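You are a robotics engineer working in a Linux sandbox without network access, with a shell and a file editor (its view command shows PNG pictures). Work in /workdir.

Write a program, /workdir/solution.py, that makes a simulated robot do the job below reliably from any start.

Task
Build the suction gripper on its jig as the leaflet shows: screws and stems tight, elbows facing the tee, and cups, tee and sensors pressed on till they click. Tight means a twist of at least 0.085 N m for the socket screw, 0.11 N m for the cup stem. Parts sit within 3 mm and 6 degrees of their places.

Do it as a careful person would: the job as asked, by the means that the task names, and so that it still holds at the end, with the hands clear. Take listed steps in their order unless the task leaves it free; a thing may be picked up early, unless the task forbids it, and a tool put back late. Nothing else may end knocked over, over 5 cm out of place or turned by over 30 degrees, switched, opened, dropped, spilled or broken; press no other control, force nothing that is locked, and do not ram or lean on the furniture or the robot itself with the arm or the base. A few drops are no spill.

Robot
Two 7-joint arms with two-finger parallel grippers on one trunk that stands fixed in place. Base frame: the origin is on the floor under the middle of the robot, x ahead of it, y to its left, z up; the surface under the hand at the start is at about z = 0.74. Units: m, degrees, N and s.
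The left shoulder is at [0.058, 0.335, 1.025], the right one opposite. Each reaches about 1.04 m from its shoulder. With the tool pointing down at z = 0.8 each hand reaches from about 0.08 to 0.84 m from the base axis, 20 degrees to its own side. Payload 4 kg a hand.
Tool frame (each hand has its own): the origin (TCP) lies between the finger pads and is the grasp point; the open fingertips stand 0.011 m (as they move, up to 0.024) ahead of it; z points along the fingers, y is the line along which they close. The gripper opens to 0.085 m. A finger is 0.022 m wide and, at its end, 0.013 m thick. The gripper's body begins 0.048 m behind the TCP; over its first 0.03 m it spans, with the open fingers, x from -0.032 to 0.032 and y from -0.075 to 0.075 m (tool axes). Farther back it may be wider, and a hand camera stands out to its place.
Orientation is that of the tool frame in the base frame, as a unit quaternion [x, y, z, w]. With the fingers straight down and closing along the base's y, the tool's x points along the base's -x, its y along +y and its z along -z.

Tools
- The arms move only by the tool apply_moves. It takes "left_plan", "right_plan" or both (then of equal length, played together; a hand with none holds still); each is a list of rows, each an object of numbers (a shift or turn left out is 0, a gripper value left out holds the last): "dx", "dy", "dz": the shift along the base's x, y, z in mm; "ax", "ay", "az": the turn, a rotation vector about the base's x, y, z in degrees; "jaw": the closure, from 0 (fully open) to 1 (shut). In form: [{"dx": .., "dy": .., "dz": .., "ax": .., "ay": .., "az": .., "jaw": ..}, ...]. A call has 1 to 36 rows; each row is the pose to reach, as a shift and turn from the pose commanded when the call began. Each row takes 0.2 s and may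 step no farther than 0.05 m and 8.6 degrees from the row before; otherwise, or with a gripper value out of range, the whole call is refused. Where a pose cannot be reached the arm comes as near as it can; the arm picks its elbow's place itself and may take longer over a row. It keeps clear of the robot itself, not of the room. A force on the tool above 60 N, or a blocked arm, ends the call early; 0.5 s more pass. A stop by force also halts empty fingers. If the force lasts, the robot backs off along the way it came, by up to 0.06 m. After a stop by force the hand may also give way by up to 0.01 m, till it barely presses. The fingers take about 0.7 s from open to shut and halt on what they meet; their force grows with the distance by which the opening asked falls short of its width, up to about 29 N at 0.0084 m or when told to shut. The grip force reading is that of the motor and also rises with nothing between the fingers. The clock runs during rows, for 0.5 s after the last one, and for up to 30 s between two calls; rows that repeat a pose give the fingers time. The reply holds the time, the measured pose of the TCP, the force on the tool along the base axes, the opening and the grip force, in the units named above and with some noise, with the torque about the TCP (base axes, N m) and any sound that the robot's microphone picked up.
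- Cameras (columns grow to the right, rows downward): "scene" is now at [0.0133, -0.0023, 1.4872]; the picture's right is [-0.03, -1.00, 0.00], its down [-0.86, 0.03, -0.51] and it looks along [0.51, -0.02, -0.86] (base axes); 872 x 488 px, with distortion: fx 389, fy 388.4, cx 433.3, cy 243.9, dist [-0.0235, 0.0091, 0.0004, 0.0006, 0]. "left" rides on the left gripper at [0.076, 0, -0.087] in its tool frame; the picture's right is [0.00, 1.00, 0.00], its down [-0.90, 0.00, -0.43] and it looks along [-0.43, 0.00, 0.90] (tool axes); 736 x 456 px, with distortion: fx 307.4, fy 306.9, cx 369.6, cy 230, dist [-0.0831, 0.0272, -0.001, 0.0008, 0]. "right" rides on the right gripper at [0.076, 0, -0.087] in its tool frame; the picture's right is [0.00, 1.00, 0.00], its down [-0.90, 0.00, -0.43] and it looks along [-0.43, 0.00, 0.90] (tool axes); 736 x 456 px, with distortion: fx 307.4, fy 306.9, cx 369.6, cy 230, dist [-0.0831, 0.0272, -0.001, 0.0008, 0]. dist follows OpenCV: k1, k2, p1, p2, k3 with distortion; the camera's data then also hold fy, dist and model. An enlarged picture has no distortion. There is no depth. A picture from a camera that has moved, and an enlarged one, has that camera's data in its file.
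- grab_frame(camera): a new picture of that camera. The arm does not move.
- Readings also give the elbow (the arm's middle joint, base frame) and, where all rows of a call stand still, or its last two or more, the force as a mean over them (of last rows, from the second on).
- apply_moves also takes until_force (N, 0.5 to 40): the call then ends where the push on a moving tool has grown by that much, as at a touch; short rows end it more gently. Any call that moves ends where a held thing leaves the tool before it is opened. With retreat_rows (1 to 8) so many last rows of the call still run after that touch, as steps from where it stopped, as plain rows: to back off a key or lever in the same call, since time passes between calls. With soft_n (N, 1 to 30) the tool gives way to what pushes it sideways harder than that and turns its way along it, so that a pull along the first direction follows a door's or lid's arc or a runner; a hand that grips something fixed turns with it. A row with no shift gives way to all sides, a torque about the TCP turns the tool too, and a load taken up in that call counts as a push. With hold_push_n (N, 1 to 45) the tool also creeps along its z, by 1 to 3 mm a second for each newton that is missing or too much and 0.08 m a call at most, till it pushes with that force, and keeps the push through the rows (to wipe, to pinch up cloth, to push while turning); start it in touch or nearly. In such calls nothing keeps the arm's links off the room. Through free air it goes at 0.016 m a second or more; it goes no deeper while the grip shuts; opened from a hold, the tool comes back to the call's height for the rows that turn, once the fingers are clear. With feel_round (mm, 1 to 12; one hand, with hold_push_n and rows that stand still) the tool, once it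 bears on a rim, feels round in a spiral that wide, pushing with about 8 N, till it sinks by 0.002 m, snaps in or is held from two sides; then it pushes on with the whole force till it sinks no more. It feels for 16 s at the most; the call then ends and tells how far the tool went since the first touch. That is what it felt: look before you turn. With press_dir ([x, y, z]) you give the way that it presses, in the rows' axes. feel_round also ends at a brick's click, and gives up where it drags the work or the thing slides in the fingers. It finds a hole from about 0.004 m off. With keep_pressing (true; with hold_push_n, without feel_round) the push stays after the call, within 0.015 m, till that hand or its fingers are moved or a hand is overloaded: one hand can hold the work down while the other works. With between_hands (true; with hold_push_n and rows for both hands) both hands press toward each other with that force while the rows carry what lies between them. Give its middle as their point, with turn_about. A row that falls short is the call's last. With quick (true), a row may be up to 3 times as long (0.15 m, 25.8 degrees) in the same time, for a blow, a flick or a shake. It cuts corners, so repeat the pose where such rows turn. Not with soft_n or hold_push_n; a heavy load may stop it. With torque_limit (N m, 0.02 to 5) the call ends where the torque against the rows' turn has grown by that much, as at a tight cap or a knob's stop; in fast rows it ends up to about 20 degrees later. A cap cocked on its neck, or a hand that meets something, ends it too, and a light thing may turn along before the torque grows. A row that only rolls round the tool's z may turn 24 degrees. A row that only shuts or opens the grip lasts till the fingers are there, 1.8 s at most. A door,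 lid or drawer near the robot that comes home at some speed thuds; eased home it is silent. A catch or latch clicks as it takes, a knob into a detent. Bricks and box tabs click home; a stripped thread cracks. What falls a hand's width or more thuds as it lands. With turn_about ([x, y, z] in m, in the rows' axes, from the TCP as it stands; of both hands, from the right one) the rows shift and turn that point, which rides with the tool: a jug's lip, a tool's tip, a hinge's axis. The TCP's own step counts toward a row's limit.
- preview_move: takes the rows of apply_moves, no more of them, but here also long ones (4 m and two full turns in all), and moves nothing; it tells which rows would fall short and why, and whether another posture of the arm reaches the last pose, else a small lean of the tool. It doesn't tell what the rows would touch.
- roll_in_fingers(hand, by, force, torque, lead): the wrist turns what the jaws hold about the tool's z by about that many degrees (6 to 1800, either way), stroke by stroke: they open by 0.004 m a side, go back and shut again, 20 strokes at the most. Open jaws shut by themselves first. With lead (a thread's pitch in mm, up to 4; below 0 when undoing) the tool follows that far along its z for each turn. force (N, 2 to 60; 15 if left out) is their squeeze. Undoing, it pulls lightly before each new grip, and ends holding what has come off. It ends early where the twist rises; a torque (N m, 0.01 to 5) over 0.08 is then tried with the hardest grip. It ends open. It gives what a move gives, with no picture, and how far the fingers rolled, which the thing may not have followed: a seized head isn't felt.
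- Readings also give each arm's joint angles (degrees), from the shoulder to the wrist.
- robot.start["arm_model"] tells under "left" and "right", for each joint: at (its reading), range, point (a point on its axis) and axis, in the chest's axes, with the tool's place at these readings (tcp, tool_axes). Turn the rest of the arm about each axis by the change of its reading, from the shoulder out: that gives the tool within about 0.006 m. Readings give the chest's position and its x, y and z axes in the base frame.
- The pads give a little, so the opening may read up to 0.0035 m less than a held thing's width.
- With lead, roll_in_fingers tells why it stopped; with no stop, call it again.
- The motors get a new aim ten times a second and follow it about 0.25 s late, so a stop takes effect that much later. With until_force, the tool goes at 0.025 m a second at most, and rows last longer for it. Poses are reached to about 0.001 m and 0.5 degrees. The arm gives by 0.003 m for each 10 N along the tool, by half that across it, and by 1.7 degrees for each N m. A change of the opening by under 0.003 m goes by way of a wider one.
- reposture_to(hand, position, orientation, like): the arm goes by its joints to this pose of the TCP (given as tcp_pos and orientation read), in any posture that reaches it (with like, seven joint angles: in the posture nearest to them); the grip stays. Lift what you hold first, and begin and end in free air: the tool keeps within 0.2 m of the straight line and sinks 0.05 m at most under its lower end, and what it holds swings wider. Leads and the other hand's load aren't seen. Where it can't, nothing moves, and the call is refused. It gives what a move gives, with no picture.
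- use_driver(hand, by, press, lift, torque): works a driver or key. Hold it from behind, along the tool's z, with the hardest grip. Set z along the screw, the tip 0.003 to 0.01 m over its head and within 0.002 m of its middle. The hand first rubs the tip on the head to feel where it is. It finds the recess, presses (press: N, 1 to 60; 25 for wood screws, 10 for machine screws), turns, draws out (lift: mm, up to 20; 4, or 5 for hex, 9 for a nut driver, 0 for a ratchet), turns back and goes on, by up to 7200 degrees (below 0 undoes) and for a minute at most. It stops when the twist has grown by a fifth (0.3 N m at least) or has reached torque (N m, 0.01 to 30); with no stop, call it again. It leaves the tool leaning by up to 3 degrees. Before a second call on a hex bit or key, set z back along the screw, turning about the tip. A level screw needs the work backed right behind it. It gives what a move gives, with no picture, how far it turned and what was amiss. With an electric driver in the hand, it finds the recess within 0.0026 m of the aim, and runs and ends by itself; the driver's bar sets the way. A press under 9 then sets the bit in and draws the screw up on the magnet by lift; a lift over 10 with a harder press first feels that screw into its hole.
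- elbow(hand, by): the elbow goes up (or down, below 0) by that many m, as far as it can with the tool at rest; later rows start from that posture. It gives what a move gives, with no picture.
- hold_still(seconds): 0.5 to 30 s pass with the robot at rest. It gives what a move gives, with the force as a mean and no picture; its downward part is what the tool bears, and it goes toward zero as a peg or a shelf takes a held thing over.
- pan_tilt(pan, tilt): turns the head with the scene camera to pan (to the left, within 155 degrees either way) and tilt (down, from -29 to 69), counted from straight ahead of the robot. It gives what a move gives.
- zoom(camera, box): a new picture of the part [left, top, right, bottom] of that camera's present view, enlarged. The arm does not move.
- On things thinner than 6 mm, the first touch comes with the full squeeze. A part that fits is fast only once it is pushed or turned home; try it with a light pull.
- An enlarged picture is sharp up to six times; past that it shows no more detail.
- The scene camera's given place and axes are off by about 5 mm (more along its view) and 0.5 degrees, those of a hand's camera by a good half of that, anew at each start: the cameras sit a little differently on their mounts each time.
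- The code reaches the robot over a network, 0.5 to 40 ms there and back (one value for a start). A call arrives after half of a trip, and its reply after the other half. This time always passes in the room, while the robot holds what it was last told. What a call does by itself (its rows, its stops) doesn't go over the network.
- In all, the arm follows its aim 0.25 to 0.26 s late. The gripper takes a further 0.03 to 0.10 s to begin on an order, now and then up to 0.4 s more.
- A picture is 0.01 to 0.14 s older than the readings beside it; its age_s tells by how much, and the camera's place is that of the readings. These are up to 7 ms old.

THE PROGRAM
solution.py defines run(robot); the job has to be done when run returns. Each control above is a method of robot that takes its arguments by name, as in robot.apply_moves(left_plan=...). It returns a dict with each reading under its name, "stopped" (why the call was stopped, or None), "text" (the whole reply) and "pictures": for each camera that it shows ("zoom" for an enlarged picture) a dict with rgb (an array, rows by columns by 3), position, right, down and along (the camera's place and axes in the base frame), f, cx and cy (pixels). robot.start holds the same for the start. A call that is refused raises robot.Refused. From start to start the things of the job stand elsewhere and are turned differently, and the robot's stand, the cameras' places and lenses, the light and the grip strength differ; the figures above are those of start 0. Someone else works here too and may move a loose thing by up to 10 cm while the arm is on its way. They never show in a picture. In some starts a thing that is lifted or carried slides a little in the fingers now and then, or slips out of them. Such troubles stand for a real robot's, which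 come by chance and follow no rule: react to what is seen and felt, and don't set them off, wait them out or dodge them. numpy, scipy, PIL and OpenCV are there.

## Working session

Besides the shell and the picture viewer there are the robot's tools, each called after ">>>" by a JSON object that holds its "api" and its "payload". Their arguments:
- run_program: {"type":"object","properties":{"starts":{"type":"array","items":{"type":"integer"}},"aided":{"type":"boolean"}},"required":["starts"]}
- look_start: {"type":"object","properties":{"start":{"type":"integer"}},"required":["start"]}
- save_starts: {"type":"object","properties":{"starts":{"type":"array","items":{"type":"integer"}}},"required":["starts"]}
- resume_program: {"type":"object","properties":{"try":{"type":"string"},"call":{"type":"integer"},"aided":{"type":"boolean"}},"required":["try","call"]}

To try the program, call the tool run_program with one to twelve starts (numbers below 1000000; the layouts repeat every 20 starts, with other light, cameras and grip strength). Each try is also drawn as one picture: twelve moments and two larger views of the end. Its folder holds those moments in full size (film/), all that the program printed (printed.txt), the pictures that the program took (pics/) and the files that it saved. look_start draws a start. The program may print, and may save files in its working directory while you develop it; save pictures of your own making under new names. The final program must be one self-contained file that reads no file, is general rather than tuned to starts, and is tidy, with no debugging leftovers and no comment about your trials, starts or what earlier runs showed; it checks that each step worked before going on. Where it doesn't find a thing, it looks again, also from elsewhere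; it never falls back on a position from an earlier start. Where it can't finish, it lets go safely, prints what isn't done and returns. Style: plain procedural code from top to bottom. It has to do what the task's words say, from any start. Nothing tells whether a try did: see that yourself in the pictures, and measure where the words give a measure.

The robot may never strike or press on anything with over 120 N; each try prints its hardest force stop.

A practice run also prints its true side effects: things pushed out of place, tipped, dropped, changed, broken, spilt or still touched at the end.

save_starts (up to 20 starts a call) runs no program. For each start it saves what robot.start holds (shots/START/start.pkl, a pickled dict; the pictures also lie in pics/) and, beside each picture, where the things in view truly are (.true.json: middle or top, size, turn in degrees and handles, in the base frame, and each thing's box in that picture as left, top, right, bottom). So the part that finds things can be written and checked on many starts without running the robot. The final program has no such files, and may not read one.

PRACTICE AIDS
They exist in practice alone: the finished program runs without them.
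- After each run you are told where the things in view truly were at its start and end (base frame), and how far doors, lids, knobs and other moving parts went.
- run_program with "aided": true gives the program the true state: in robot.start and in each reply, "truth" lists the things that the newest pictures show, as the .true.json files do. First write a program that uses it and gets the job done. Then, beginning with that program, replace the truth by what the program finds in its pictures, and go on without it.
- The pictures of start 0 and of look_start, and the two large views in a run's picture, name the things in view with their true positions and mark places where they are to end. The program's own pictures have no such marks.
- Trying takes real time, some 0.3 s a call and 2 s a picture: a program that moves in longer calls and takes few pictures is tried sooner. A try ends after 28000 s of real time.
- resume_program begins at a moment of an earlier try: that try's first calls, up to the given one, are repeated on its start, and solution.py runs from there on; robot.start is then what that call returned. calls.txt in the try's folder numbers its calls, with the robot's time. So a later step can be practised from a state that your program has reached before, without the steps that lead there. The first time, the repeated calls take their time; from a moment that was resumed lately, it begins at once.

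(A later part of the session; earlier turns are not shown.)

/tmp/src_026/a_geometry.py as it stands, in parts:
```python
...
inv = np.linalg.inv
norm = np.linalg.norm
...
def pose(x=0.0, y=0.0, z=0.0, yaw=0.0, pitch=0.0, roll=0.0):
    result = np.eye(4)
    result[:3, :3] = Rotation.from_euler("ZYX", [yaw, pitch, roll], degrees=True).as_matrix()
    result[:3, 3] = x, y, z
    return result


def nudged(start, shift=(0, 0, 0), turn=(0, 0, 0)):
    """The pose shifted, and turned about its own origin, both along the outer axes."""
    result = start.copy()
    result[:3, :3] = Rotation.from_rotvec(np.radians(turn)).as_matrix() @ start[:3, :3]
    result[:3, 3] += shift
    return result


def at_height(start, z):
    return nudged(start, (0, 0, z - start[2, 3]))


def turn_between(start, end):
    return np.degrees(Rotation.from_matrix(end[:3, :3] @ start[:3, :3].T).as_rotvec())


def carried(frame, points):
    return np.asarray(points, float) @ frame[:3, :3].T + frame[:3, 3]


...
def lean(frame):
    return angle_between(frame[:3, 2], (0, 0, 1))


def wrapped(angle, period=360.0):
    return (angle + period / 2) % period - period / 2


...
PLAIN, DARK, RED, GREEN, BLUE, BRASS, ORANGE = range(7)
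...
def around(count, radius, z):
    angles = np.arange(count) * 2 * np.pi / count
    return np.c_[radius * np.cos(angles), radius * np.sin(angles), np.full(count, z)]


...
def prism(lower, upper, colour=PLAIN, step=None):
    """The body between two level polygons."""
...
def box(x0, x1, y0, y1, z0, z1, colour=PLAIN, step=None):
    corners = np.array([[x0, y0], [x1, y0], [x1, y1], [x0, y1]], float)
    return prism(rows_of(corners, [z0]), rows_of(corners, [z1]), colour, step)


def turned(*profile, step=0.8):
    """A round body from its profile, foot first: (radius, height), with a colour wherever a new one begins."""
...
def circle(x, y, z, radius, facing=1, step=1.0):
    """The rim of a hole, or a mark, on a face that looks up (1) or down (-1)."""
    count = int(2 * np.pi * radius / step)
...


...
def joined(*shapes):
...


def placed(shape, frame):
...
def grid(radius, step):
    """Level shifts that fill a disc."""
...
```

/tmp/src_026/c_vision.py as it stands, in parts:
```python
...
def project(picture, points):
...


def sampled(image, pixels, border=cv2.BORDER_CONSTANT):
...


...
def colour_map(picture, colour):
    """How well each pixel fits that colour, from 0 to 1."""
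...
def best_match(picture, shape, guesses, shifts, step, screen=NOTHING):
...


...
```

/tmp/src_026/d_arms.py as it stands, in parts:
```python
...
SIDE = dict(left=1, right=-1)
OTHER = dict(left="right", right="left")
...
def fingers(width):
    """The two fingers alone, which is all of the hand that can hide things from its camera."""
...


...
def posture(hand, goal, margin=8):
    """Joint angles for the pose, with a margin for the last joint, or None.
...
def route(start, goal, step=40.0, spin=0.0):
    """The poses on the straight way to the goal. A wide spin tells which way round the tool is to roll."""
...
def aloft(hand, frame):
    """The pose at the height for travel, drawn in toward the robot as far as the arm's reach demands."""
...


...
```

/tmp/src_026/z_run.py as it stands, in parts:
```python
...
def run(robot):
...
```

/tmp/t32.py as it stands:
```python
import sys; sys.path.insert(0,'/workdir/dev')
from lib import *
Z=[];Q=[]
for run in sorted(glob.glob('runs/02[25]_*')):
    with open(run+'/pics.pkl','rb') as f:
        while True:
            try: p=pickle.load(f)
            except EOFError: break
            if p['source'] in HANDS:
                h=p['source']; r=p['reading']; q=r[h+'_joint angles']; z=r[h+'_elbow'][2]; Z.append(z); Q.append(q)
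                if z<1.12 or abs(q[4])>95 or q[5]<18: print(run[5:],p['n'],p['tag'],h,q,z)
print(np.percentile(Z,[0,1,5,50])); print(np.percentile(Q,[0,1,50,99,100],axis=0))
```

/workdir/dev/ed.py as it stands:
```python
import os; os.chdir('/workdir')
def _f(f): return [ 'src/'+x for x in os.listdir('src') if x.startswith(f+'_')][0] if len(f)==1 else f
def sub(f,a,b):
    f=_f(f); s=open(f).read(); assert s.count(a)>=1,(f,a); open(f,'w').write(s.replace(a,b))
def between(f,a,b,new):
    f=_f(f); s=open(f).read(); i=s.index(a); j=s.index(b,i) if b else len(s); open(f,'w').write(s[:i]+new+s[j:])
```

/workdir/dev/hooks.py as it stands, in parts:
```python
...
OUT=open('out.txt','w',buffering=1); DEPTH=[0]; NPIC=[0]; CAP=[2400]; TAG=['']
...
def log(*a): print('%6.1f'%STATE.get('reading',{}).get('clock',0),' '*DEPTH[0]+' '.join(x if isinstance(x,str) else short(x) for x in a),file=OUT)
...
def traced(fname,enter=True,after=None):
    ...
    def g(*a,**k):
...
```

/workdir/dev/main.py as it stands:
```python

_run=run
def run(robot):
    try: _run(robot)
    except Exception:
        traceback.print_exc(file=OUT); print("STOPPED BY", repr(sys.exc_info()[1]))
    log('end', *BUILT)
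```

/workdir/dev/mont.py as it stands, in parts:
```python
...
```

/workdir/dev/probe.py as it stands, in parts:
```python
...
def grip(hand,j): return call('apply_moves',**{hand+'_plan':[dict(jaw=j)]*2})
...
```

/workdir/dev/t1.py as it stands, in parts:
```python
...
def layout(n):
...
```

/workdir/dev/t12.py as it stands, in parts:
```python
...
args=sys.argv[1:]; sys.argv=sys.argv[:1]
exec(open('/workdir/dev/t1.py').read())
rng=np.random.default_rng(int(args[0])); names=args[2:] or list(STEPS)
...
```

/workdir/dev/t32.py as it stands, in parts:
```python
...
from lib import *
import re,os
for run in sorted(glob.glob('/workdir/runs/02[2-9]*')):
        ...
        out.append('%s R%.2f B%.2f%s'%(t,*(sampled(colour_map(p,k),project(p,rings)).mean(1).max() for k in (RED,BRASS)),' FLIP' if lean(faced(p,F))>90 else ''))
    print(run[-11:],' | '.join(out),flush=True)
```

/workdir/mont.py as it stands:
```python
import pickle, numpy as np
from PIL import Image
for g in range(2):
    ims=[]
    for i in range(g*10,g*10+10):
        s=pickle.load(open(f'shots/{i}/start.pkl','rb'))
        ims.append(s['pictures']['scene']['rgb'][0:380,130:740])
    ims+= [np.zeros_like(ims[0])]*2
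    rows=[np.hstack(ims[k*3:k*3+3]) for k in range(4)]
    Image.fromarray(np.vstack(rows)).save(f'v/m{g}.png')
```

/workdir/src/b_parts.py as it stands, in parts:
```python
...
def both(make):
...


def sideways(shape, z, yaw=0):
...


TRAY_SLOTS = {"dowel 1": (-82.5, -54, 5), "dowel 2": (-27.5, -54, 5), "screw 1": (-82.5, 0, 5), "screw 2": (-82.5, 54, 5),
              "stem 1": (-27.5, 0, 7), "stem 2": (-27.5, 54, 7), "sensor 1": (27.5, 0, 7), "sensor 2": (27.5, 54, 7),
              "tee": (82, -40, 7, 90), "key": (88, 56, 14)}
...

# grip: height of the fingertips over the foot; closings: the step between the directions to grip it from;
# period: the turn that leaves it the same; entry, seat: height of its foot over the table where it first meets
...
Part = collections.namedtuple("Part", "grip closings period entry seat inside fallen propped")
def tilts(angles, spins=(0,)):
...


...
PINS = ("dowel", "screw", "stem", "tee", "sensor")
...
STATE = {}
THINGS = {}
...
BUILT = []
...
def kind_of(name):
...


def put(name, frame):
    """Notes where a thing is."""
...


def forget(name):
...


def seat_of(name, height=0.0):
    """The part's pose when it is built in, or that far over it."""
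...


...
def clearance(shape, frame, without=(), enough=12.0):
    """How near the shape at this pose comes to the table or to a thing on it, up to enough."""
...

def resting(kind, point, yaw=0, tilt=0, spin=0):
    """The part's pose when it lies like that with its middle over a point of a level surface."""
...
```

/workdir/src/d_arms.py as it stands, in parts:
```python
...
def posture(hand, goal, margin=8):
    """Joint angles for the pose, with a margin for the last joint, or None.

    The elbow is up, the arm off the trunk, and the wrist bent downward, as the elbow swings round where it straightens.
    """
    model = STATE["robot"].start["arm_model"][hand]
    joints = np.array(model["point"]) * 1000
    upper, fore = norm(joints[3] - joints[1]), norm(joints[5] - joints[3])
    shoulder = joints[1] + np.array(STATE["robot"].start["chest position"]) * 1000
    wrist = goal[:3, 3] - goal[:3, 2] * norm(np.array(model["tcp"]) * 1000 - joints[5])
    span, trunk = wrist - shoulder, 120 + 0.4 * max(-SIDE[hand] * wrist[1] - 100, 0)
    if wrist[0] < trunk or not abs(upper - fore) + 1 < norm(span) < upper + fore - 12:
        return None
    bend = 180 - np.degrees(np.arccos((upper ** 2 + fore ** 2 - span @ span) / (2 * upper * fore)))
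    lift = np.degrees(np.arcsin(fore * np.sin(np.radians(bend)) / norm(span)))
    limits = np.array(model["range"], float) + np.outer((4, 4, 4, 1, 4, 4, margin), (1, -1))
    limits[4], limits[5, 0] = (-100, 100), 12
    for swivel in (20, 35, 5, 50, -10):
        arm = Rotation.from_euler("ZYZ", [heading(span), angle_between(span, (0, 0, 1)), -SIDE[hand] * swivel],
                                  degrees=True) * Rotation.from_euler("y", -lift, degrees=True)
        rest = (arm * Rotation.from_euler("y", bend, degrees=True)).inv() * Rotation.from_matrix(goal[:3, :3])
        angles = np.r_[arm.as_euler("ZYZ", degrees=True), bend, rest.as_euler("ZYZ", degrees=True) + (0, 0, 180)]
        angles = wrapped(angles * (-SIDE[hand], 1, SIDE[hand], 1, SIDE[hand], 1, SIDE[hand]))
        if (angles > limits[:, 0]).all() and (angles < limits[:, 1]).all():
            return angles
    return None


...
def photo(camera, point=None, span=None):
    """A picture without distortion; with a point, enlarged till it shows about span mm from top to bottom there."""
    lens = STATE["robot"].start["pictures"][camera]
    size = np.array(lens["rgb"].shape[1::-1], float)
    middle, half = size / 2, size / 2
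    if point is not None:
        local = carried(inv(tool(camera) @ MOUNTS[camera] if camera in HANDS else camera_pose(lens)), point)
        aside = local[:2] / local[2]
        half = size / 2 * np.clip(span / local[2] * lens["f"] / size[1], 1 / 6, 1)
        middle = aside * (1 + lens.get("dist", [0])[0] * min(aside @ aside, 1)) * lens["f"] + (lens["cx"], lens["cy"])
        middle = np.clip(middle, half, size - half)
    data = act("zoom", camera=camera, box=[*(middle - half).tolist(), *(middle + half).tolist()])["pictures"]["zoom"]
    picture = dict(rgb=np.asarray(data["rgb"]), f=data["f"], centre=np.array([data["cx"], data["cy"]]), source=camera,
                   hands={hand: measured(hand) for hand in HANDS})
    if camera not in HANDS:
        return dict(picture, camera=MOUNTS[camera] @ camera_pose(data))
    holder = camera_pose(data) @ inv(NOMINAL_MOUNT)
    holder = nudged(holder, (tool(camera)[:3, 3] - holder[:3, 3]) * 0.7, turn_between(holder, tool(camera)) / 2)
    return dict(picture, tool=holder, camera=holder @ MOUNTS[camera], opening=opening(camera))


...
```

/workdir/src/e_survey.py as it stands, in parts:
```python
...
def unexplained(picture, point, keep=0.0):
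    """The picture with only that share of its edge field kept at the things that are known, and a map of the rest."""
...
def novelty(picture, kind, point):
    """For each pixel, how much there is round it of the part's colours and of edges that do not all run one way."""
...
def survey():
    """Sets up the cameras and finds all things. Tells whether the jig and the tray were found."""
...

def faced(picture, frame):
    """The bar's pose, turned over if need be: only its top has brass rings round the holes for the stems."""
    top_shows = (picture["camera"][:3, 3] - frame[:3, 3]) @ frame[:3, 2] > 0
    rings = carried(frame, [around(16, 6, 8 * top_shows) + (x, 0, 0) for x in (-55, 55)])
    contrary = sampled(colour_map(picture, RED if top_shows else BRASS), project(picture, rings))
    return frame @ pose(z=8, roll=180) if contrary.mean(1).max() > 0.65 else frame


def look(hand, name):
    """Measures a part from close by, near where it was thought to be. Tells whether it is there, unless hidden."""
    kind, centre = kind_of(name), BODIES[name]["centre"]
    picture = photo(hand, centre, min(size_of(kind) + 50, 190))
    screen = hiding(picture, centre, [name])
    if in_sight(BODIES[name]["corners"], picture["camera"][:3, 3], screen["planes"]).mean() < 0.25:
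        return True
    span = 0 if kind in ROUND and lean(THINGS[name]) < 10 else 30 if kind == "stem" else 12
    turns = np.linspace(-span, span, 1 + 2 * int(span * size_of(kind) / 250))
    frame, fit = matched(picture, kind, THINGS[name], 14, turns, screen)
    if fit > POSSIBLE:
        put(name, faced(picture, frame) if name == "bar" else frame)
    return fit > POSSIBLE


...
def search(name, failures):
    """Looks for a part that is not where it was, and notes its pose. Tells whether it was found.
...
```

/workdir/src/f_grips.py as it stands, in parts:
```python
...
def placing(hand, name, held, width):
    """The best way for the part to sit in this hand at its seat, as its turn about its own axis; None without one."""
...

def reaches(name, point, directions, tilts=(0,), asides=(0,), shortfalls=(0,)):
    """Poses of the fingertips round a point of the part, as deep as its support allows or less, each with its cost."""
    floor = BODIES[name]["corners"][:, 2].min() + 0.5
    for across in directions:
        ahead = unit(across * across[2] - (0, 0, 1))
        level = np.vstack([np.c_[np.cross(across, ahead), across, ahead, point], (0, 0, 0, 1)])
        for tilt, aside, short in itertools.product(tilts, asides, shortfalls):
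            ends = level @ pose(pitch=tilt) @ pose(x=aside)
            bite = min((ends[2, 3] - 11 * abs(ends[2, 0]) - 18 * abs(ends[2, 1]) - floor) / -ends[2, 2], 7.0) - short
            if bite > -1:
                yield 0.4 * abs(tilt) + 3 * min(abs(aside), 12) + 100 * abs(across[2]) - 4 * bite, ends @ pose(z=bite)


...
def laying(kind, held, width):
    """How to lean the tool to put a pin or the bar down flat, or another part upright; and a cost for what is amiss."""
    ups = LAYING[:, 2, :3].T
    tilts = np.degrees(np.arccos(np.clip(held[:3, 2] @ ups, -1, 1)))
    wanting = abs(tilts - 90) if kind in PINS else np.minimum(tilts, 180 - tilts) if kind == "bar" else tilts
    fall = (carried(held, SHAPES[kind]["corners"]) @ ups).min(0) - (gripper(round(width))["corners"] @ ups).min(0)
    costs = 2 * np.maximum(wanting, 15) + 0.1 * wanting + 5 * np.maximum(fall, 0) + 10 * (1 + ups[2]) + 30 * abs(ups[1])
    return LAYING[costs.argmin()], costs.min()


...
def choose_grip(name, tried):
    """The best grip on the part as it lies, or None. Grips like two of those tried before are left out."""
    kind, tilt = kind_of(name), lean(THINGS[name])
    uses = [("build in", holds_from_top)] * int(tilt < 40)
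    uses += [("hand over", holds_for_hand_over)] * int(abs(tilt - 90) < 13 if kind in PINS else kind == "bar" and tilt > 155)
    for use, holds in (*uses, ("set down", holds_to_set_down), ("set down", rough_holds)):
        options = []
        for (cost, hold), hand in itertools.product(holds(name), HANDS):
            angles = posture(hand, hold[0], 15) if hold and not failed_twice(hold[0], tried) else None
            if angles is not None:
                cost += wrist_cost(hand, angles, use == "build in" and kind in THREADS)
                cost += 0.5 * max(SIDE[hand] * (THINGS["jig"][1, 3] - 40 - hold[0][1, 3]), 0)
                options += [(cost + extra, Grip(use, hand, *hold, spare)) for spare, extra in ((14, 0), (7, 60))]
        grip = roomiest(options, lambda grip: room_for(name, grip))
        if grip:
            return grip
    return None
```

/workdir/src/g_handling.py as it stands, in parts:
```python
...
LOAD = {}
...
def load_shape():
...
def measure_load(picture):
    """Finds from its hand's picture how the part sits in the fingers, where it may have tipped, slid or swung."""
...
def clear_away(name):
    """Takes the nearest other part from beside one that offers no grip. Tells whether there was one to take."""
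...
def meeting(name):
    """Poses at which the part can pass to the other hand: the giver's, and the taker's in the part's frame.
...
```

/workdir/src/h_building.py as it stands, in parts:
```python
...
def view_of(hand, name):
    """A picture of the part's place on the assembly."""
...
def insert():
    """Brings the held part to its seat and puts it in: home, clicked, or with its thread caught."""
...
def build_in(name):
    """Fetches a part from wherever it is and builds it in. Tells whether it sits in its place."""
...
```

```bash
cd /workdir && python3 - <<'E'
exec(open('dev/ed.py').read())
between('e','def faced(picture','def look(hand','''def faced(picture, frame):
    """The bar's pose, turned over if need be: only its top has brass rings round the holes for the stems."""
    taken_for_top = (picture["camera"][:3, 3] - frame[:3, 3]) @ frame[:3, 2] > 0
    pixels = project(picture, carried(frame, [grid(15, 1) + (x, 0, 4) for x in (-55, 55)]))
    red, brass = (sampled(colour_map(picture, colour), pixels) for colour in (RED, BRASS))
    is_top = np.mean((brass > 0.7) & (red < 0.3), axis=1).max() > 0.05
    return frame @ pose(z=8, roll=180) if red.mean(1).max() > 0.6 and is_top != taken_for_top else frame


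''')
s=open('dev/t32.py').read()
i=s.index("        rings = "); j=s.index("    print(run")
s=s[:i]+'''        pixels = project(p, carried(F, [grid(15, 1) + (x, 0, 4) for x in (-55, 55)]))
        red, brass = (sampled(colour_map(p, colour), pixels) for colour in (RED, BRASS))
        ALL.append((np.mean((brass > 0.7) & (red < 0.3), axis=1).max(),red.mean(1).max(),t,run[-11:],i,lean(faced(p,F))>90))
ALL.sort()
for a in ALL[:16]: print(a)
print(sorted(round(float(a[1]),2) for a in ALL)[:10])
'''
s=s.replace('import re,os','import re,os; ALL=[]')
open('dev/t32.py','w').write(s)
E
OMP_NUM_THREADS=1 timeout 560 python3 dev/t32.py; cat dev/t1.py | head -50
```

```text
(np.float64(0.0), np.float32(0.93412316), 't180', '026_start40', 68, np.True_)
(np.float64(0.0), np.float32(0.95854586), 't180', '026_start46', 49, np.True_)
(np.float64(0.0), np.float32(0.9993981), 't180', '026_start46', 53, np.True_)
(np.float64(0.0), np.float32(0.99979115), 't173', '026_start40', 82, np.True_)
(np.float64(0.0), np.float32(0.9999041), '?', '026_start40', 72, np.True_)
(np.float64(0.0), np.float32(0.9999421), 't173', '026_start40', 78, np.True_)
(np.float64(0.153737658674189), np.float32(0.78121126), 't0', '023_start17', 88, np.False_)
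(np.float64(0.15796897038081806), np.float32(0.8602551), 't0', '023_start17', 86, np.False_)
(np.float64(0.17489421720733428), np.float32(0.8572618), 't0', '023_start17', 87, np.False_)
(np.float64(0.1763046544428773), np.float32(0.8546251), 't0', '023_start17', 92, np.False_)
(np.float64(0.1777150916784203), np.float32(0.75147897), 't0', '023_start27', 91, np.False_)
(np.float64(0.17912552891396333), np.float32(0.7884876), 't21', '026_start45', 47, np.False_)
(np.float64(0.18053596614950634), np.float32(0.74468213), 't0', '025_start37', 97, np.False_)
(np.float64(0.18053596614950634), np.float32(0.7498826), 't0', '023_start27', 94, np.False_)
(np.float64(0.18335684062059238), np.float32(0.77578974), 't5', '023_start17', 64, np.False_)
(np.float64(0.18335684062059238), np.float32(0.79112804), 't19', '023_start17', 68, np.False_)
[0.72, 0.72, 0.72, 0.74, 0.74, 0.74, 0.74, 0.74, 0.74, 0.74]
exec(open('/workdir/dev/lib.py').read())
import os
def layout(n):
    THINGS.clear();BODIES.clear();BUILT.clear()
    T=json.load(open('shots/%d/pics/000_scene.true.json'%n)); T=T if isinstance(T,list) else T['things']
    if n<12:
        f='/tmp/lay%d.pkl'%n
        if not os.path.exists(f):
            P=load('017_start%d'%n); wide,near=P[4],P[5]
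            find_fixture("jig", near, (450, 0), range(60, 121, 5), 260, 6)
            find_fixture("tray", near, THINGS["jig"][:2, 3] + (40, 230), range(-44, 45, 4), 150, 6)
            find_fixture("leaflet", wide, THINGS["jig"][:2, 3] + (270, 0), range(-30, 31, 3), 220, 8)
            pickle.dump(dict(THINGS),open(f,'wb'))
        for k,v in pickle.load(open(f,'rb')).items(): put(k,v)
    STATE["views"] = [THINGS["jig"][:3, 3] + (55, y, 0) for y in (-270, 0, 270)]
    note_assembly(THINGS['jig']); put("neighbour", pose(*THINGS["jig"][:3, 3]))
    for name, slot in TRAY_SLOTS.items(): put(name, THINGS["tray"] @ pose(*slot))
    for name in STEPS:
        if name in TRAY_SLOTS: continue
        c=[x for x in T if x['name'].endswith(kind_of(name))]; i=int(name[-1])-1 if name[-1].isdigit() else 0
        if i>=len(c): continue
        x=c[i]; put(name,resting(kind_of(name),(x['centre'][0]*1000,x['centre'][1]*1000,x['foot_top_z'][0]*1000),x['yaw']))
    if 'bar' in THINGS: put('rest',at_height(THINGS['bar'],TABLE))
if __name__=='__main__' and len(sys.argv)>1:
  for n in map(int,sys.argv[1:]):
    layout(n); out=[]
    for name in STEPS:
        if name in THINGS:
            g=choose_grip(name,[])
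            if g is None: out.append('%s NONE %s'%(name,desc(THINGS[name])))
            elif g.use!='build in' or room_for(name,g)<4 or g.spare<14: out.append('%s:%s %s w%.1f s%d r%.1f %s'%(name,g.use[0],g.hand[0],g.width,g.spare,room_for(name,g),desc(THINGS[name])))
        BUILT.append(name); put(name,seat_of(name))
    print(n,desc(THINGS['jig']),' | '.join(out))
```

```bash
cd /workdir && ls /tmp/lay*.pkl | wc -l; cat > dev/t33.py <<'E'
# dry run of the bar flip
import sys; A=sys.argv[1:]; sys.argv=sys.argv[:1]
exec(open('/workdir/dev/t1.py').read())
def path(hand,a,b):
    spin=SIDE[hand]*(posture(hand,a,0)-posture(hand,b,0))[[4,6]].sum(); Q=[posture(hand,f,0) for f in route(a,b,20,spin)]
    ok=[q for q in Q if q is not None]
    return 'n%d bad%d jump%.0f spin%.0f'%(len(Q),len(Q)-len(ok),abs(np.diff(ok,axis=0)).max(),spin)
for n in map(int,A):
    layout(n)
    for b in ('block','dowel 1','dowel 2'): BUILT.append(b); put(b,seat_of(b))
    R=THINGS['bar']; J=THINGS['jig'][:3,3]
    for T in (R@pose(z=8,roll=180),resting('bar',J+(190,-290,0),20,180),resting('bar',J+(-90,-200,0),100,180)):
        put('bar',T); g=choose_grip('bar',[])
        if not g or g.use!='hand over': print(n,g and g.use); continue
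        LOAD.update(name='bar',hand=g.hand,pose=inv(g.pose)@T,width=g.width); forget('bar'); t0=time.time(); m=meeting('bar')
        if not m: print(n,'no meeting'); continue
        take=m[0]@LOAD['pose']@m[1]; tk=OTHER[g.hand]; held=inv(m[1]); turn=placing(tk,'bar',held,43.6); end=seat_of('bar',21)@pose(yaw=turn)@inv(held)
        print(n,g.hand,LOAD['pose'][:3,3],'give',m[0][:3,3],'x',m[0][:3,0],posture(g.hand,m[0]).round(),path(g.hand,at_height(g.pose,860),m[0]),'| take',take[:3,0],posture(tk,take).round(),path(tk,take,end),posture(tk,aloft(tk,take@pose(z=-120))) is not None,'%.0fs'%(time.time()-t0))
E
OMP_NUM_THREADS=1 timeout 560 python3 dev/t33.py 0 1 2 3 5
```

```text
12
0 right [50.    0.   14.62] give [ 548.72 -154.56  890.  ] x [-1.  0. -0.] [ -27.   70.  -21.   90.  -64.   80. -116.] n42 bad0 jump5 spin-226 | take [-1. -0. -0.] [   4.   69.  -21.  100.  -98.   69. -100.] n44 bad0 jump6 spin-250 True 3s
0 right [50.    0.   14.62] give [ 548.72 -154.56  890.  ] x [-1.  0. -0.] [ -27.   70.  -21.   90.  -64.   80. -116.] n36 bad0 jump4 spin-195 | take [-1. -0. -0.] [   4.   69.  -21.  100.  -98.   69. -100.] n44 bad0 jump6 spin-250 True 3s
0 right [-50.     0.    14.62] give [ 498.72 -154.56  940.  ] x [-0. -0.  1.] [-31.  62. -22. 103. -64.  78. 157.] n12 bad0 jump22 spin38 | take [ 0.  0. -1.] [  4.  69. -21. 100. -98.  69. -10.] n33 bad0 jump8 spin-160 True 3s
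1 left [50.    0.   14.62] give [ 548.66 -268.05  890.  ] x [-1.  0.  0.] [  13.   78.  -35.   75.  -95.   51. -112.] n45 bad0 jump15 spin274 | take [ 1.  0. -0.] [-45.  71. -20.  87. -48.  90.  60.] n15 bad0 jump8 spin50 True 2s
1 right [-50.    -0.    14.62] give [ 508.66 -247.3   870.  ] x [-1.  0. -0.] [ -39.   72.  -20.   90.  -53.   85. -116.] n36 bad0 jump4 spin-201 | take [-1. -0. -0.] [  14.   75.  -20.   78. -100.   65. -112.] n44 bad0 jump6 spin-261 True 3s
1 right [-50.    -0.    14.62] give [ 508.66 -247.3   870.  ] x [-1.  0. -0.] [ -39.   72.  -20.   90.  -53.   85. -116.] n45 bad0 jump6 spin-249 | take [-1. -0. -0.] [  14.   75.  -20.   78. -100.   65. -112.] n44 bad0 jump6 spin-261 True 3s
2 left [50.    0.   14.62] give [ 501.02 -180.13  890.  ] x [-1.  0.  0.] [  3.  74. -35.  94. -97.  54. -99.] n43 bad0 jump15 spin250 | take [ 1.  0. -0.] [-40.  68. -21. 105. -54.  79.  72.] n15 bad0 jump8 spin32 True 2s
2 right [50.    0.   14.62] give [ 561.02 -159.38  870.  ] x [-1.  0. -0.] [ -27.   73.  -20.   86.  -63.   81. -117.] n36 bad0 jump4 spin-201 | take [-1. -0. -0.] [   5.   72.  -20.   96.  -97.   69. -101.] n44 bad0 jump6 spin-247 True 3s
2 right [-50.     0.    14.62] give [ 461.02 -159.38  870.  ] x [-1.  0. -0.] [ -33.   70.  -20.  106.  -62.   75. -103.] n44 bad0 jump6 spin-227 | take [-1. -0. -0.] [   5.   72.  -20.   96.  -97.   69. -101.] n44 bad0 jump6 spin-247 True 3s
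3 left [50.   -0.   14.62] give [ 503.03 -178.46  920.  ] x [-0. -0. -1.] [  2.  70. -37.  96. -97.  53. -11.] n34 bad0 jump15 spin187 | take [0. 0. 1.] [-36.  72. -20.  94. -56.  82. 157.] n14 bad0 jump17 spin-44 True 2s
3 right [50.    0.   14.62] give [ 663.03 -107.71  870.  ] x [-1.  0. -0.] [ -17.   79.  -20.   63.  -68.   83. -132.] n36 bad0 jump5 spin-220 | take [-1. -0. -0.] [  -1.   76.  -20.   76.  -84.   71. -119.] n44 bad0 jump5 spin-266 True 4s
3 right [-50.     0.    14.62] give [ 563.03 -107.71  870.  ] x [-1.  0. -0.] [ -21.   73.  -20.   88.  -69.   78. -115.] n45 bad0 jump6 spin-252 | take [-1. -0. -0.] [  -1.   76.  -20.   76.  -84.   71. -119.] n44 bad0 jump5 spin-266 True 4s
5 left [50.    0.   14.62] give [ 505.44 -175.76  940.  ] x [-0. -0. -1.] [  1.  68. -38.  96. -96.  52. -13.] n34 bad0 jump15 spin184 | take [0. 0. 1.] [-36.  69. -21.  95. -57.  82. 156.] n11 bad0 jump22 spin-43 True 2s
5 right [50.    0.   14.62] give [ 615.44 -205.01  890.  ] x [-1.  0. -0.] [ -28.   75.  -20.   72.  -61.   88. -129.] n36 bad0 jump5 spin-212 | take [-1. -0. -0.] [   9.   72.  -20.   82.  -96.   66. -113.] n44 bad0 jump5 spin-264 True 4s
5 right [-50.    -0.    14.62] give [ 565.44 -205.01  940.  ] x [-0. -0.  1.] [-32.  66. -22.  86. -60.  86. 145.] n12 bad0 jump17 spin16 | take [-0. -0.  1.] [  9.  72. -20.  82. -96.  66. 157.] n11 bad0 jump20 spin6 True 4s
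```

```bash
cd /workdir && cat > /tmp/a.py <<'E'
import sys; sys.path.insert(0,'/workdir/dev')
from lib import *
import re
m=STATE['robot'].start['arm_model']['left']; J=np.array(m['point'])*1000; print(norm(np.array(m['tcp'])*1000-J[5]),norm(np.array(m['tcp'])*1000-J[6]))
for f in sorted(glob.glob('/workdir/runs/02[0-9]*/out.txt')):
    first=False
    for l in open(f):
        if '> build_in' in l: first=True; nm=l.split('#')[1].split(' ',1)[1].strip()
        if '< pick' in l and first:
            first=False
            if '= False' in l: print(f.split('/')[-2],nm,last[:110].strip())
        last=l
E
OMP_NUM_THREADS=1 python3 /tmp/a.py; awk 'length>120{print FILENAME":"FNR":"length}' src/*.py
```

```text
309.50006462034867 142.0
020_start0 spacer 2 1077.4   < look left spacer 2 = False (640.7 106.2 740.0 y-0.1 l0.0) TRUE [1.3, -1.2, -0.0] y146.0 t0
021_start1 elbow 1 607.7   < look right elbow 1 = False (574.9 -257.1 740.0 y-39.5 l0.0) TRUE [-2.2, 10.5, -0.5] y71.0 t0
021_start2 cup 1 835.0   < look left cup 1 = False (290.0 -23.7 740.0 y0.0 l0.0) TRUE [0.0, -0.3, 0.1] y104.0 t0
021_start2 cup 2 960.4   < look left cup 2 = False (284.3 -23.6 755.0 y0.0 l0.0) TRUE [125.7, -32.4, 110.1] y135.0 t0
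022_start11 elbow 2 655.6   < look left elbow 2 = False (494.8 -77.0 740.0 y-165.0 l0.0) TRUE [38.8, 41.8, -0.5] y-59.0 t0
022_start13 elbow 1 608.7   < look right elbow 1 = False (544.2 -276.9 740.0 y-71.3 l0.0) TRUE [-39.4, 31.3, -0.5] y-86.0 t0
022_start13 cup 2 808.1   < look right cup 2 = True (552.1 -388.3 740.0 y-0.0 l0.0) TRUE [-0.1, 0.3, 0.1] y-74.0 t0
022_start4 screw 1 165.7   < look left screw 1 = True (378.4 301.8 745.0 y-2.8 l0.0) TRUE [1.6, 0.2, 0.0] y-93.0 t0
023_start16 screw 1 770.5  < choose_grip screw 1 [] = [build in left (489.3 222.0 783.9 y124.0 l180.0) 9.60 14]
023_start19 elbow 1 951.5   < look right elbow 1 = False (509.2 -228.0 740.0 y-41.1 l0.0) TRUE [48.6, -45.5, -0.5] y-29.0 t1
023_start21 dowel 2 109.0  < choose_grip dowel 2 [] = [build in left (480.5 77.0 783.8 y-71.6 l180.0) 7.80 14]
023_start24 tee 1810.5   < look left tee = False (541.6 254.8 747.0 y87.4 l0.0)
023_start24 sensor 1 2339.2   ! #903 left (488.5 297.3 866.9 y-2.8 l179.5) F [0.4, 0.8, 6.1] op 26.40 stopped in row 2 (left hand):
023_start24 sensor 2 2876.7   < look left sensor 2 = False (491.4 351.2 747.0 y-2.6 l0.0) TRUE [17.6, 17.8, -13.5] y-40.0 t90
023_start26 spacer 2 1151.1   < look right spacer 2 = False (656.8 -224.4 740.0 y0.0 l0.0) TRUE [8.2, -65.6, 0.0] y-108.0 t0
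025_start39 elbow 2 699.9   < look left elbow 2 = False (462.8 72.6 740.0 y-98.7 l0.0) TRUE [46.2, 33.2, -0.5] y-88.0 t0
026_start44 cup 2 997.4   < look right cup 2 = False (498.8 -157.2 740.0 y0.1 l0.0) TRUE [-21.8, 52.2, 0.1] y179.0 t0
026_start50 bar 691.5  < choose_grip bar = [build in left (521.3 51.0 779.4 y-93.0 l180.0) 43.60 14]
src/b_parts.py:13:122
src/b_parts.py:26:121
src/b_parts.py:31:127
src/b_parts.py:33:128
src/b_parts.py:37:121
src/b_parts.py:39:124
src/b_parts.py:63:121
src/c_vision.py:56:122
src/d_arms.py:83:121
src/e_survey.py:94:121
src/e_survey.py:119:125
src/f_grips.py:153:121
src/f_grips.py:160:125
src/g_handling.py:24:124
src/g_handling.py:198:121
src/g_handling.py:249:121
```

```bash
cd /workdir && dev/sl.sh 026_start50 686 705 'fit ' | cut -c1-200 | tail -8; awk '$2>=689 && $2<=703' runs/026_start50/calls.txt | tr '\n' ';'; echo; dev/sl.sh 022_start4 150 185 'fit ' | cut -c1-200 | head; for l in 13 26 31 33 37 39 63; do sed -n ${l}p src/b_parts.py; done; sed -n 56p src/c_vision.py; sed -n 83p src/d_arms.py; sed -n '94p;119p' src/e_survey.py; sed -n '153p;160p' src/f_grips.py; sed -n '24p;198p;249p' src/g_handling.py
```

```text
 691.5 < seen_on_assembly pic81 dowel 2 = (346.3 49.8 809.6 y88.3 l0.1) seat (346.2 49.8 810.0 y88.3) TRUE [-0.2, 1.2, 0.0] y130.0 t0
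 691.5 < inspect left dowel 2 3 = (346.3 49.8 809.6 y88.3 l0.1)
 691.5 < build_in = True 31s
 691.5 > build_in #336 bar
 691.5 < choose_grip bar = [build in left (521.3 51.0 779.4 y-93.0) 43.60 14]
 698.1 < pick bar [build in left 43.60 14] = False
 698.1 < choose_grip bar = [build in left (521.3 51.0 779.4 y-93.0) 43.60 14]
 702.6 < look left bar = True (522.4 49.4 756.0 y86.8) TRUE [0.6, 0.6, -0.0] y-93.0 t0
333 689.6 s apply_moves;334 690.5 s apply_moves;335 691.5 s apply_moves;336 691.5 s zoom;337 693.5 s apply_moves;338 696.8 s reposture_to;339 698.1 s apply_moves;340 699.6 s apply_moves;341 700.3 s reposture_to;342 701.7 s apply_moves;343 702.6 s apply_moves;344 702.7 s zoom;
 153.9 ! #90 left (411.7 49.7 844.7 y-88.5 l179.8) F [0.4, 0.0, -2.5] op 43.90 force
 153.9 < push_down 17 5 = None foot (411.7 50.0 821.5 y91.2 l0.2)
 153.9 < insert = True
 155.7 < sight_assembly pic23 bar . = True
 155.7 < seen_on_assembly pic23 bar = (411.1 50.9 821.0 y91.2 l0.1) seat (410.7 51.0 822.0 y91.1) TRUE [0.3, -1.0, 0.0] y-89.0 t0
 155.7 < inspect left bar 3 = (411.1 50.9 821.0 y91.2 l0.1)
 155.7 < build_in = True
 155.7 > build_in #93 screw 1
 155.7 < choose_grip screw 1 = [build in left (379.9 301.9 783.9 y42.3) 9.60 14]
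 165.7 < look left screw 1 = True (378.4 301.8 745.0 y-2.8) TRUE [1.6, 0.2, 0.0] y-93.0 t0
TRAY_SLOTS = {"dowel 1": (-82.5, -54, 5), "dowel 2": (-27.5, -54, 5), "screw 1": (-82.5, 0, 5), "screw 2": (-82.5, 54, 5),
               *(circle(x, y, z, radius, facing, 1.5) for x, y, radius in BAR_HOLES for z, facing in ((8, 1), (0, -1)))),
    elbow=joined(turned((8.4, 0, DARK), (8.85, 0.5), (8.85, 12.6), (8.5, 13)), circle(0, 0, 13, 4.9), circle(0, 0, 0, 4.9, -1),
    spacer=joined(turned((7.6, 0, BRASS), (7.92, 0.5), (7.92, 9.5), (7.6, 10)), circle(0, 0, 10, 7.6), circle(0, 0, 0, 7.6, -1),
        turned((5.8, 4, DARK), (5.8, 11.9), (5.9, 12, BLUE), (5.9, 14), (3, 14, PLAIN), (3, 30.7)), 25.8, 90 + 90 * s))),
    jig=joined(box(-94.8, 94.8, -59.8, 59.8, 0, 15.6), turned((16, 15.6), (16, 41.6)), box(-8.5, 8.5, -5.8, 5.8, 42, 61.5)),
    bar=Part(1.3, 180, 180, 94, 82, 10, [(4.5, 0), (9, 0)], tilts((14, 21, 28, 35)) + tilts((15, 30, 50, 70, 90), [90])),
            match = np.clip(2 - 2 * abs(wrapped(hue - wanted)) / width, 0, 1) * np.clip((saturation - least) / 0.15, 0, 1)
                  box(-55, -38, -40, 40, -140, -55), box(38, 100, -22, 22, -140, -82), box(-55, 55, -55, 55, -290, -140))
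        merit = novelty(unexplained(picture, centre), kind, centre) - (novelty(before[i], kind, centre) if before else 0)
    frame, _ = best_match(picture, SHAPES[name], [nudged(frame, turn=(0, 0, a)) for a in (-2, 0, 2)], grid(30, 2), 2, screen)
    return sum(norm((grip.pose - frame)[:3, 3]) < 25 and norm(turn_between(grip.pose, frame)) < 20 for grip in tried) > 1
    uses += [("hand over", holds_for_hand_over)] * int(abs(tilt - 90) < 13 if kind in PINS else kind == "bar" and tilt > 155)
    return placed(joined(fingers(picture["opening"]), placed(SHAPES[kind_of(LOAD["name"])], LOAD["pose"])), picture["tool"])
            yield 0.3 * abs(pitch) + 0.5 * abs(roll) - 200 * openness, (nudged(touch, -8 * way), nudged(touch, 30 * way))
    return min(clearance(load_shape(), give), clearance(hand_open, take), clearance(hand_open, take @ pose(z=-60))) - 7.5
```

```bash
cd /workdir && python3 - <<'E'
exec(open('dev/ed.py').read())
between('b','TRAY_SLOTS = {','# grip: height','''TRAY_SLOTS = {"dowel 1": (-82.5, -54, 5), "dowel 2": (-27.5, -54, 5), "screw 1": (-82.5, 0, 5),
              "screw 2": (-82.5, 54, 5), "stem 1": (-27.5, 0, 7), "stem 2": (-27.5, 54, 7), "sensor 1": (27.5, 0, 7),
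              "sensor 2": (27.5, 54, 7), "tee": (82, -40, 7, 90), "key": (88, 56, 14)}
BAR_HOLES = [(0, 0, 4.28)] + [(s * x, s * y, radius) for s in (-1, 1) for x, y, radius in
                              ((18, 0, 3.5), (0, 14, 4.4), (55, 0, 4.28), (87, 0, 4.28))]

SHAPES = dict(
    block=joined(box(-26, 26, -22, 22, 0, 40), circle(0, 0, 0, 10.3, -1),
                 both(lambda s: joined(circle(18 * s, 0, 40, 3.3), circle(0, 14 * s, 40, 4.4)))),
    dowel=joined(turned((2.9, 0), (3.9, 1.4), (3.9, 22.6), (2.9, 24)),
                 circle(0, 0, 0, 2.9, -1, 0.5), circle(0, 0, 24, 2.9, 1, 0.5)),
    bar=joined(box(-100, 100, -21.8, 21.8, 0, 8, RED, 0.8), both(lambda s: circle(55 * s, 0, 8, 7.8, 1, 1.5)),
               *(circle(x, y, 4 + 4 * facing, radius, facing, 1.5) for x, y, radius in BAR_HOLES for facing in (1, -1))),
    screw=joined(turned((2.4, 0, DARK), (2.9, 0.8), (2.9, 14), (4.8, 14), (4.8, 19.7), (4.5, 20)),
                 circle(0, 0, 20, 3.1, 1, 0.8)),
    stem=joined(turned((2.8, 0), (4, 1.2), (4, 8)), prism(around(6, 9.75, 8), around(6, 9.75, 20)),
                turned((4.44, 20), (4.44, 48.5), (3.3, 50)), circle(0, 0, 50, 2.9, 1, 0.6)),
    elbow=joined(turned((8.4, 0, DARK), (8.85, 0.5), (8.85, 12.6), (8.5, 13)),
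                 circle(0, 0, 13, 4.9), circle(0, 0, 0, 4.9, -1),
                 sideways(turned((5.8, 6, DARK), (5.8, 19.5), (5.95, 19.7, BLUE), (5.95, 22.5)), 6.5)),
    spacer=joined(turned((7.6, 0, BRASS), (7.92, 0.5), (7.92, 9.5), (7.6, 10)),
                  circle(0, 0, 10, 7.6), circle(0, 0, 0, 7.6, -1), circle(0, 0, 10, 5.1), circle(0, 0, 0, 5.1, -1)),
    cup=turned((8, 0, GREEN), (8, 7.6), (7, 8), (9.4, 10.6), (7, 13.5), (10.75, 17.8)),
    tee=joined(turned((2.5, 0), (3.8, 1.2), (3.8, 8), (7, 8, DARK), (7, 35.3), (6.4, 36)),
               both(lambda s: sideways(turned((5.8, 4, DARK), (5.8, 11.9), (5.9, 12, BLUE), (5.9, 14),
                                              (3, 14, PLAIN), (3, 30.7)), 25.8, 90 + 90 * s))),
    sensor=turned((2.9, 0), (3.9, 1.2), (3.9, 7.4), (5.95, 7.4), (5.95, 40.8, ORANGE), (5.95, 52.4), (5.4, 53)),
    jig=joined(box(-94.8, 94.8, -59.8, 59.8, 0, 15.6), turned((16, 15.6), (16, 41.6)),
               box(-8.5, 8.5, -5.8, 5.8, 42, 61.5)),
    tray=joined(box(-105, 105, -80, 80, 0, 14), *(circle(x, y, 14, 4.3, 1, 2) for x, y, *_ in TRAY_SLOTS.values())),
    key=joined(turned((9, 0), (9, 34), (4, 34), (4, 86), step=2), box(-12, 12, -40, 40, 85, 105)),
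    rest=joined(box(-80, 80, -25, 25, 0, 4), both(lambda s: box(70 * s - 4, 70 * s + 4, -25, 25, 4, 16))),
    leaflet=placed(joined(box(0, 4, -210, 210, 0, 300), box(-0.6, 0, -177, -63, 31, 56, RED),
                          box(-0.3, 0, -174, -66, 9, 78, DARK)), pose(z=4, pitch=30)),
    neighbour=joined(box(-140, 60, -700, -440, 0, 14), box(60, 260, -700, -460, 0, 75)))

''')
sub('b','*(circle(x, y, 4 + 4 * facing, radius, facing, 1.5) for x, y, radius in BAR_HOLES for facing in (1, -1))),','*(circle(x, y, 4 + 4 * side, radius, side, 1.5) for x, y, radius in BAR_HOLES for side in (1, -1))),')
sub('b','''    bar=Part(1.3, 180, 180, 94, 82, 10, [(4.5, 0), (9, 0)], tilts((14, 21, 28, 35)) + tilts((15, 30, 50, 70, 90), [90])),''','''    bar=Part(1.3, 180, 180, 94, 82, 10, tilts((4.5, 9)), tilts((14, 21, 28, 35)) + tilts((15, 30, 50, 70, 90), [90])),''')
sub('c','''            match = np.clip(2 - 2 * abs(wrapped(hue - wanted)) / width, 0, 1) * np.clip((saturation - least) / 0.15, 0, 1)''','''            match = np.clip(2 - 2 * abs(wrapped(hue - wanted)) / width, 0, 1)
            match *= np.clip((saturation - least) / 0.15, 0, 1)''')
sub('d','''                  box(-55, -38, -40, 40, -140, -55), box(38, 100, -22, 22, -140, -82), box(-55, 55, -55, 55, -290, -140))''','''                  box(-55, -38, -40, 40, -140, -55), box(38, 100, -22, 22, -140, -82),
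                  box(-55, 55, -55, 55, -360, -140))''')
sub('e','''        merit = novelty(unexplained(picture, centre), kind, centre) - (novelty(before[i], kind, centre) if before else 0)''','''        merit = novelty(unexplained(picture, centre), kind, centre)
        merit -= novelty(before[i], kind, centre) if before else 0''')
sub('e','''    frame, _ = best_match(picture, SHAPES[name], [nudged(frame, turn=(0, 0, a)) for a in (-2, 0, 2)], grid(30, 2), 2, screen)''','''    guesses = [nudged(frame, turn=(0, 0, angle)) for angle in (-2, 0, 2)]
    frame, _ = best_match(picture, SHAPES[name], guesses, grid(30, 2), 2, screen)''')
sub('f','''    return sum(norm((grip.pose - frame)[:3, 3]) < 25 and norm(turn_between(grip.pose, frame)) < 20 for grip in tried) > 1''','''    alike = [norm((grip.pose - frame)[:3, 3]) < 25 and norm(turn_between(grip.pose, frame)) < 20 for grip in tried]
    return sum(alike) > 1''')
sub('f','''    uses = [("build in", holds_from_top)] * int(tilt < 40)
    uses += [("hand over", holds_for_hand_over)] * int(abs(tilt - 90) < 13 if kind in PINS else kind == "bar" and tilt > 155)
''','''    uses = [("build in", holds_from_top)] if tilt < 40 else []
    if (kind in PINS and abs(tilt - 90) < 13) or (kind == "bar" and tilt > 155):
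        uses.append(("hand over", holds_for_hand_over))
''')
sub('g','''    return placed(joined(fingers(picture["opening"]), placed(SHAPES[kind_of(LOAD["name"])], LOAD["pose"])), picture["tool"])''','''    held = placed(SHAPES[kind_of(LOAD["name"])], LOAD["pose"])
    return placed(joined(fingers(picture["opening"]), held), picture["tool"])''')
sub('g','''            yield 0.3 * abs(pitch) + 0.5 * abs(roll) - 200 * openness, (nudged(touch, -8 * way), nudged(touch, 30 * way))''','''            stroke = nudged(touch, -8 * way), nudged(touch, 30 * way)
            yield 0.3 * abs(pitch) + 0.5 * abs(roll) - 200 * openness, stroke''')
sub('g','''    return min(clearance(load_shape(), give), clearance(hand_open, take), clearance(hand_open, take @ pose(z=-60))) - 7.5''','''    stations = (load_shape(), give), (hand_open, take), (hand_open, take @ pose(z=-60))
    return min(clearance(*station) for station in stations) - 7.5''')
E
awk 'length>120{print FILENAME":"FNR":"length}' src/*.py
cat > dev/unused.py <<'E'
import ast,glob,re
s=''.join(open(f).read() for f in sorted(glob.glob('/workdir/src/[a-z]_*.py'))); t=ast.parse(s)
names=[n.name for n in t.body if isinstance(n,ast.FunctionDef)]+[x.id for n in t.body if isinstance(n,ast.Assign) for tg in n.targets for x in ast.walk(tg) if isinstance(x,ast.Name)]
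used=[n.id for n in ast.walk(t) if isinstance(n,ast.Name) and isinstance(n.ctx,ast.Load)]
print('unused',[n for n in names if n not in used],'dups',[n for n in set(names) if names.count(n)>1])
import builtins
for f in t.body:
    if isinstance(f,ast.FunctionDef):
        st={n.id for n in ast.walk(f) if isinstance(n,ast.Name) and isinstance(n.ctx,ast.Store)}|{a.arg for n in ast.walk(f) if isinstance(n,ast.arguments) for a in n.args+[x for x in (n.vararg,n.kwarg) if x]}|{n.name for n in ast.walk(f) if isinstance(n,(ast.FunctionDef,ast.ExceptHandler)) and n is not f}
        ld={n.id for n in ast.walk(f) if isinstance(n,ast.Name) and isinstance(n.ctx,ast.Load)}
        u=st-ld-{'_'}; und=ld-st-set(names)-set(dir(builtins))-{'np','cv2','ndimage','Rotation','collections','functools','itertools'}; sh=st&set(names)
        if u or und or sh: print(f.name,'unused',u or '','undefined',und or '','shadows',sh or '')
E
python3 dev/unused.py; OMP_NUM_THREADS=1 timeout 500 python3 dev/t33.py 0 1 7 | cut -c1-150; cat dev/mk.sh; ls dev/main*; cat /tmp/r0.txt /tmp/r1.txt | wc -l
```

```text
unused ['run'] dups []
turned unused  undefined {'step'} shadows 
posture unused  undefined  shadows {'lift'}
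glide unused  undefined {'width', 'step'} shadows 
swing unused {None} undefined  shadows 
photo unused  undefined  shadows {'middle'}
reaches unused  undefined  shadows {'tilts'}
laying unused  undefined  shadows {'tilts'}
0 right [50.    0.   14.62] give [ 548.72 -204.56  890.  ] x [-1.  0. -0.] [ -32.   71.  -21.   87.  -59.   84. -119.] n41 bad0 jump5 spin-224 | take 
0 right [50.    0.   14.62] give [ 548.72 -204.56  890.  ] x [-1.  0. -0.] [ -32.   71.  -21.   87.  -59.   84. -119.] n36 bad0 jump5 spin-193 | take 
0 right [-50.     0.    14.62] give [ 498.72 -204.56  940.  ] x [-0. -0.  1.] [-37.  63. -22. 100. -59.  82. 154.] n12 bad0 jump23 spin41 | take [ 0. 
1 left [50.    0.   14.62] give [ 548.66 -268.05  890.  ] x [-1.  0.  0.] [  13.   78.  -35.   75.  -95.   51. -112.] n45 bad0 jump15 spin274 | take [
1 right [-50.    -0.    14.62] give [ 558.66 -347.3   940.  ] x [-0. -0.  1.] [-43.  70. -21.  72. -51.  99. 137.] n14 bad0 jump14 spin54 | take [-0. 
1 right [-50.    -0.    14.62] give [ 558.66 -347.3   940.  ] x [-0. -0.  1.] [-43.  70. -21.  72. -51.  99. 137.] n12 bad0 jump18 spin6 | take [-0. -
7 left [50.    0.   14.62] give [ 547.94 -166.27  890.  ] x [-1.  0.  0.] [   9.   71.  -20.   86.  -98.   66. -110.] n44 bad0 jump5 spin278 | take [ 
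7 right [50.   -0.   14.62] give [ 607.94 -245.51  890.  ] x [-1.  0. -0.] [ -32.   75.  -20.   70.  -58.   91. -130.] n36 bad0 jump5 spin-209 | take 
7 right [-50.    -0.    14.62] give [ 557.94 -245.51  940.  ] x [-0. -0.  1.] [-36.  66. -22.  84. -57.  89. 144.] n12 bad0 jump18 spin21 | take [-0. 
#!/bin/sh
cd /workdir; cat $(ls src/[a-z]_*.py) dev/hooks.py ${1:-dev/main.py} > solution.py; python3 -m py_compile solution.py
dev/main.py
dev/main_drop.py
10
```

```bash
cd /workdir && cat /tmp/r0.txt /tmp/r1.txt | cut -c1-420; cat dev/main.py; python3 - <<'E'
exec(open('dev/ed.py').read())
sub('d','    lift = np.degrees(np.arcsin','    raised = np.degrees(np.arcsin'); sub('d','"y", -lift,','"y", -raised,')
sub('d','''    middle, half = size / 2, size / 2''','''    aim, half = size / 2, size / 2''')
sub('d','''        middle = aside * (1 +''','''        aim = aside * (1 +''')
sub('d','''        middle = np.clip(middle, half''','''        aim = np.clip(aim, half''')
sub('d','''[*(middle - half).tolist(), *(middle + half).tolist()]''','''[*(aim - half).tolist(), *(aim + half).tolist()]''')
sub('f','def reaches(name, point, directions, tilts=(0,)','def reaches(name, point, directions, leans=(0,)'); sub('f','itertools.product(tilts, asides, shortfalls)','itertools.product(leans, asides, shortfalls)')
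sub('f','''    tilts = np.degrees(np.arccos(np.clip(held[:3, 2] @ ups, -1, 1)))
    wanting = abs(tilts - 90) if kind in PINS else np.minimum(tilts, 180 - tilts) if kind == "bar" else tilts''','''    leans = np.degrees(np.arccos(np.clip(held[:3, 2] @ ups, -1, 1)))
    wanting = abs(leans - 90) if kind in PINS else np.minimum(leans, 180 - leans) if kind == "bar" else leans''')
E
python3 dev/unused.py
```

```text
bar 169s each 163 165 123 139 148 125 45[#288 e51 t71/86] neg#293:10 neg#298:10 134 156 neg#438:24 neg#441:22 145[#465 e3 t1/0] 144^ 136[#474 e5 t3/4]
block 22s each 139 151 126 136 149 141 147 129 115 156 neg#448:23 133
cup 25s each 144 142 139 55[#128 e6 t0/81] neg#175:9 132 96 neg#310:14 neg#313:17 neg#317:7 140 115 124 130
dowel 11s each neg#62:19 73[#65 e57 t90/0] 130 neg#134:25 118[#181 e4 t75/90] neg#184:53 103[#190 e3 t79/90] 128 122 118 114 neg#451:52 65[#454 e61 t90/90] 113 neg#481:51 neg#484:59 neg#487:20 neg#490:3 neg#493:18 113[#496 e4 t76/90]
elbow 26s each 117 109 111 132 117 141 106 98 125 114 126[#377 e3 t2/0] 109
screw 4s each 127 127 99 143 140
sensor 25s each 123 135 101[#162 e3 t85/90] 102^ 124 122 135 neg#371:17 99 133 89[#402 e3 t90/90] 118 144^ 132
spacer 9s each 112 137 114 139 102 126 125 151 neg#411:13 150 136
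stem 74s each 113[#74 e3 t0/0] 101 neg#153:54 119 98 107 113 neg#259:33 neg#264:41 neg#267:38 112 105 106 neg#355:33 neg#358:39 neg#361:40 neg#365:12 124 127
tee 114s each 106 neg#387:53 neg#390:6 neg#393:11 neg#396:16 96

_run=run
def run(robot):
    try: _run(robot)
    except Exception:
        traceback.print_exc(file=OUT); print("STOPPED BY", repr(sys.exc_info()[1]))
    log('end', *BUILT)
unused ['run'] dups []
turned unused  undefined {'step'} shadows 
glide unused  undefined {'width', 'step'} shadows 
swing unused {None} undefined  shadows 
```

```bash
cd /workdir && cat > dev/main_flip.py <<'E'

# ---- forced turning over of the bar, forced clearing (practice only)
FAKE=[True]; CAP[0]=1100
_faced=faced
def faced(picture,frame):
    if FAKE[0]: return frame if lean(frame)>90 else frame@pose(z=8,roll=180)
    r=_faced(picture,frame); log('faced',frame,r); return r
_insert=insert
def insert():
    if FAKE[0] and LOAD['name']=='bar':
        FAKE[0]=False; measure_load(view_of(LOAD['hand'],'bar')); return False
    return _insert()
traced('clear_away')
def build():
    if survey() and all(build_in(n) for n in ('block','dowel 1','dowel 2','bar')):
        put('screw 2',THINGS['stem 1']@pose(22,0,7,0,0)); clear_away('screw 2'); search('stem 1',[])
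_run=run
def run(robot):
    try: _run(robot)
    except Exception:
        traceback.print_exc(file=OUT); print("STOPPED BY", repr(sys.exc_info()[1]))
    log('end', *BUILT)
E
dev/mk.sh dev/main_flip.py
```

```text
(no output)
```

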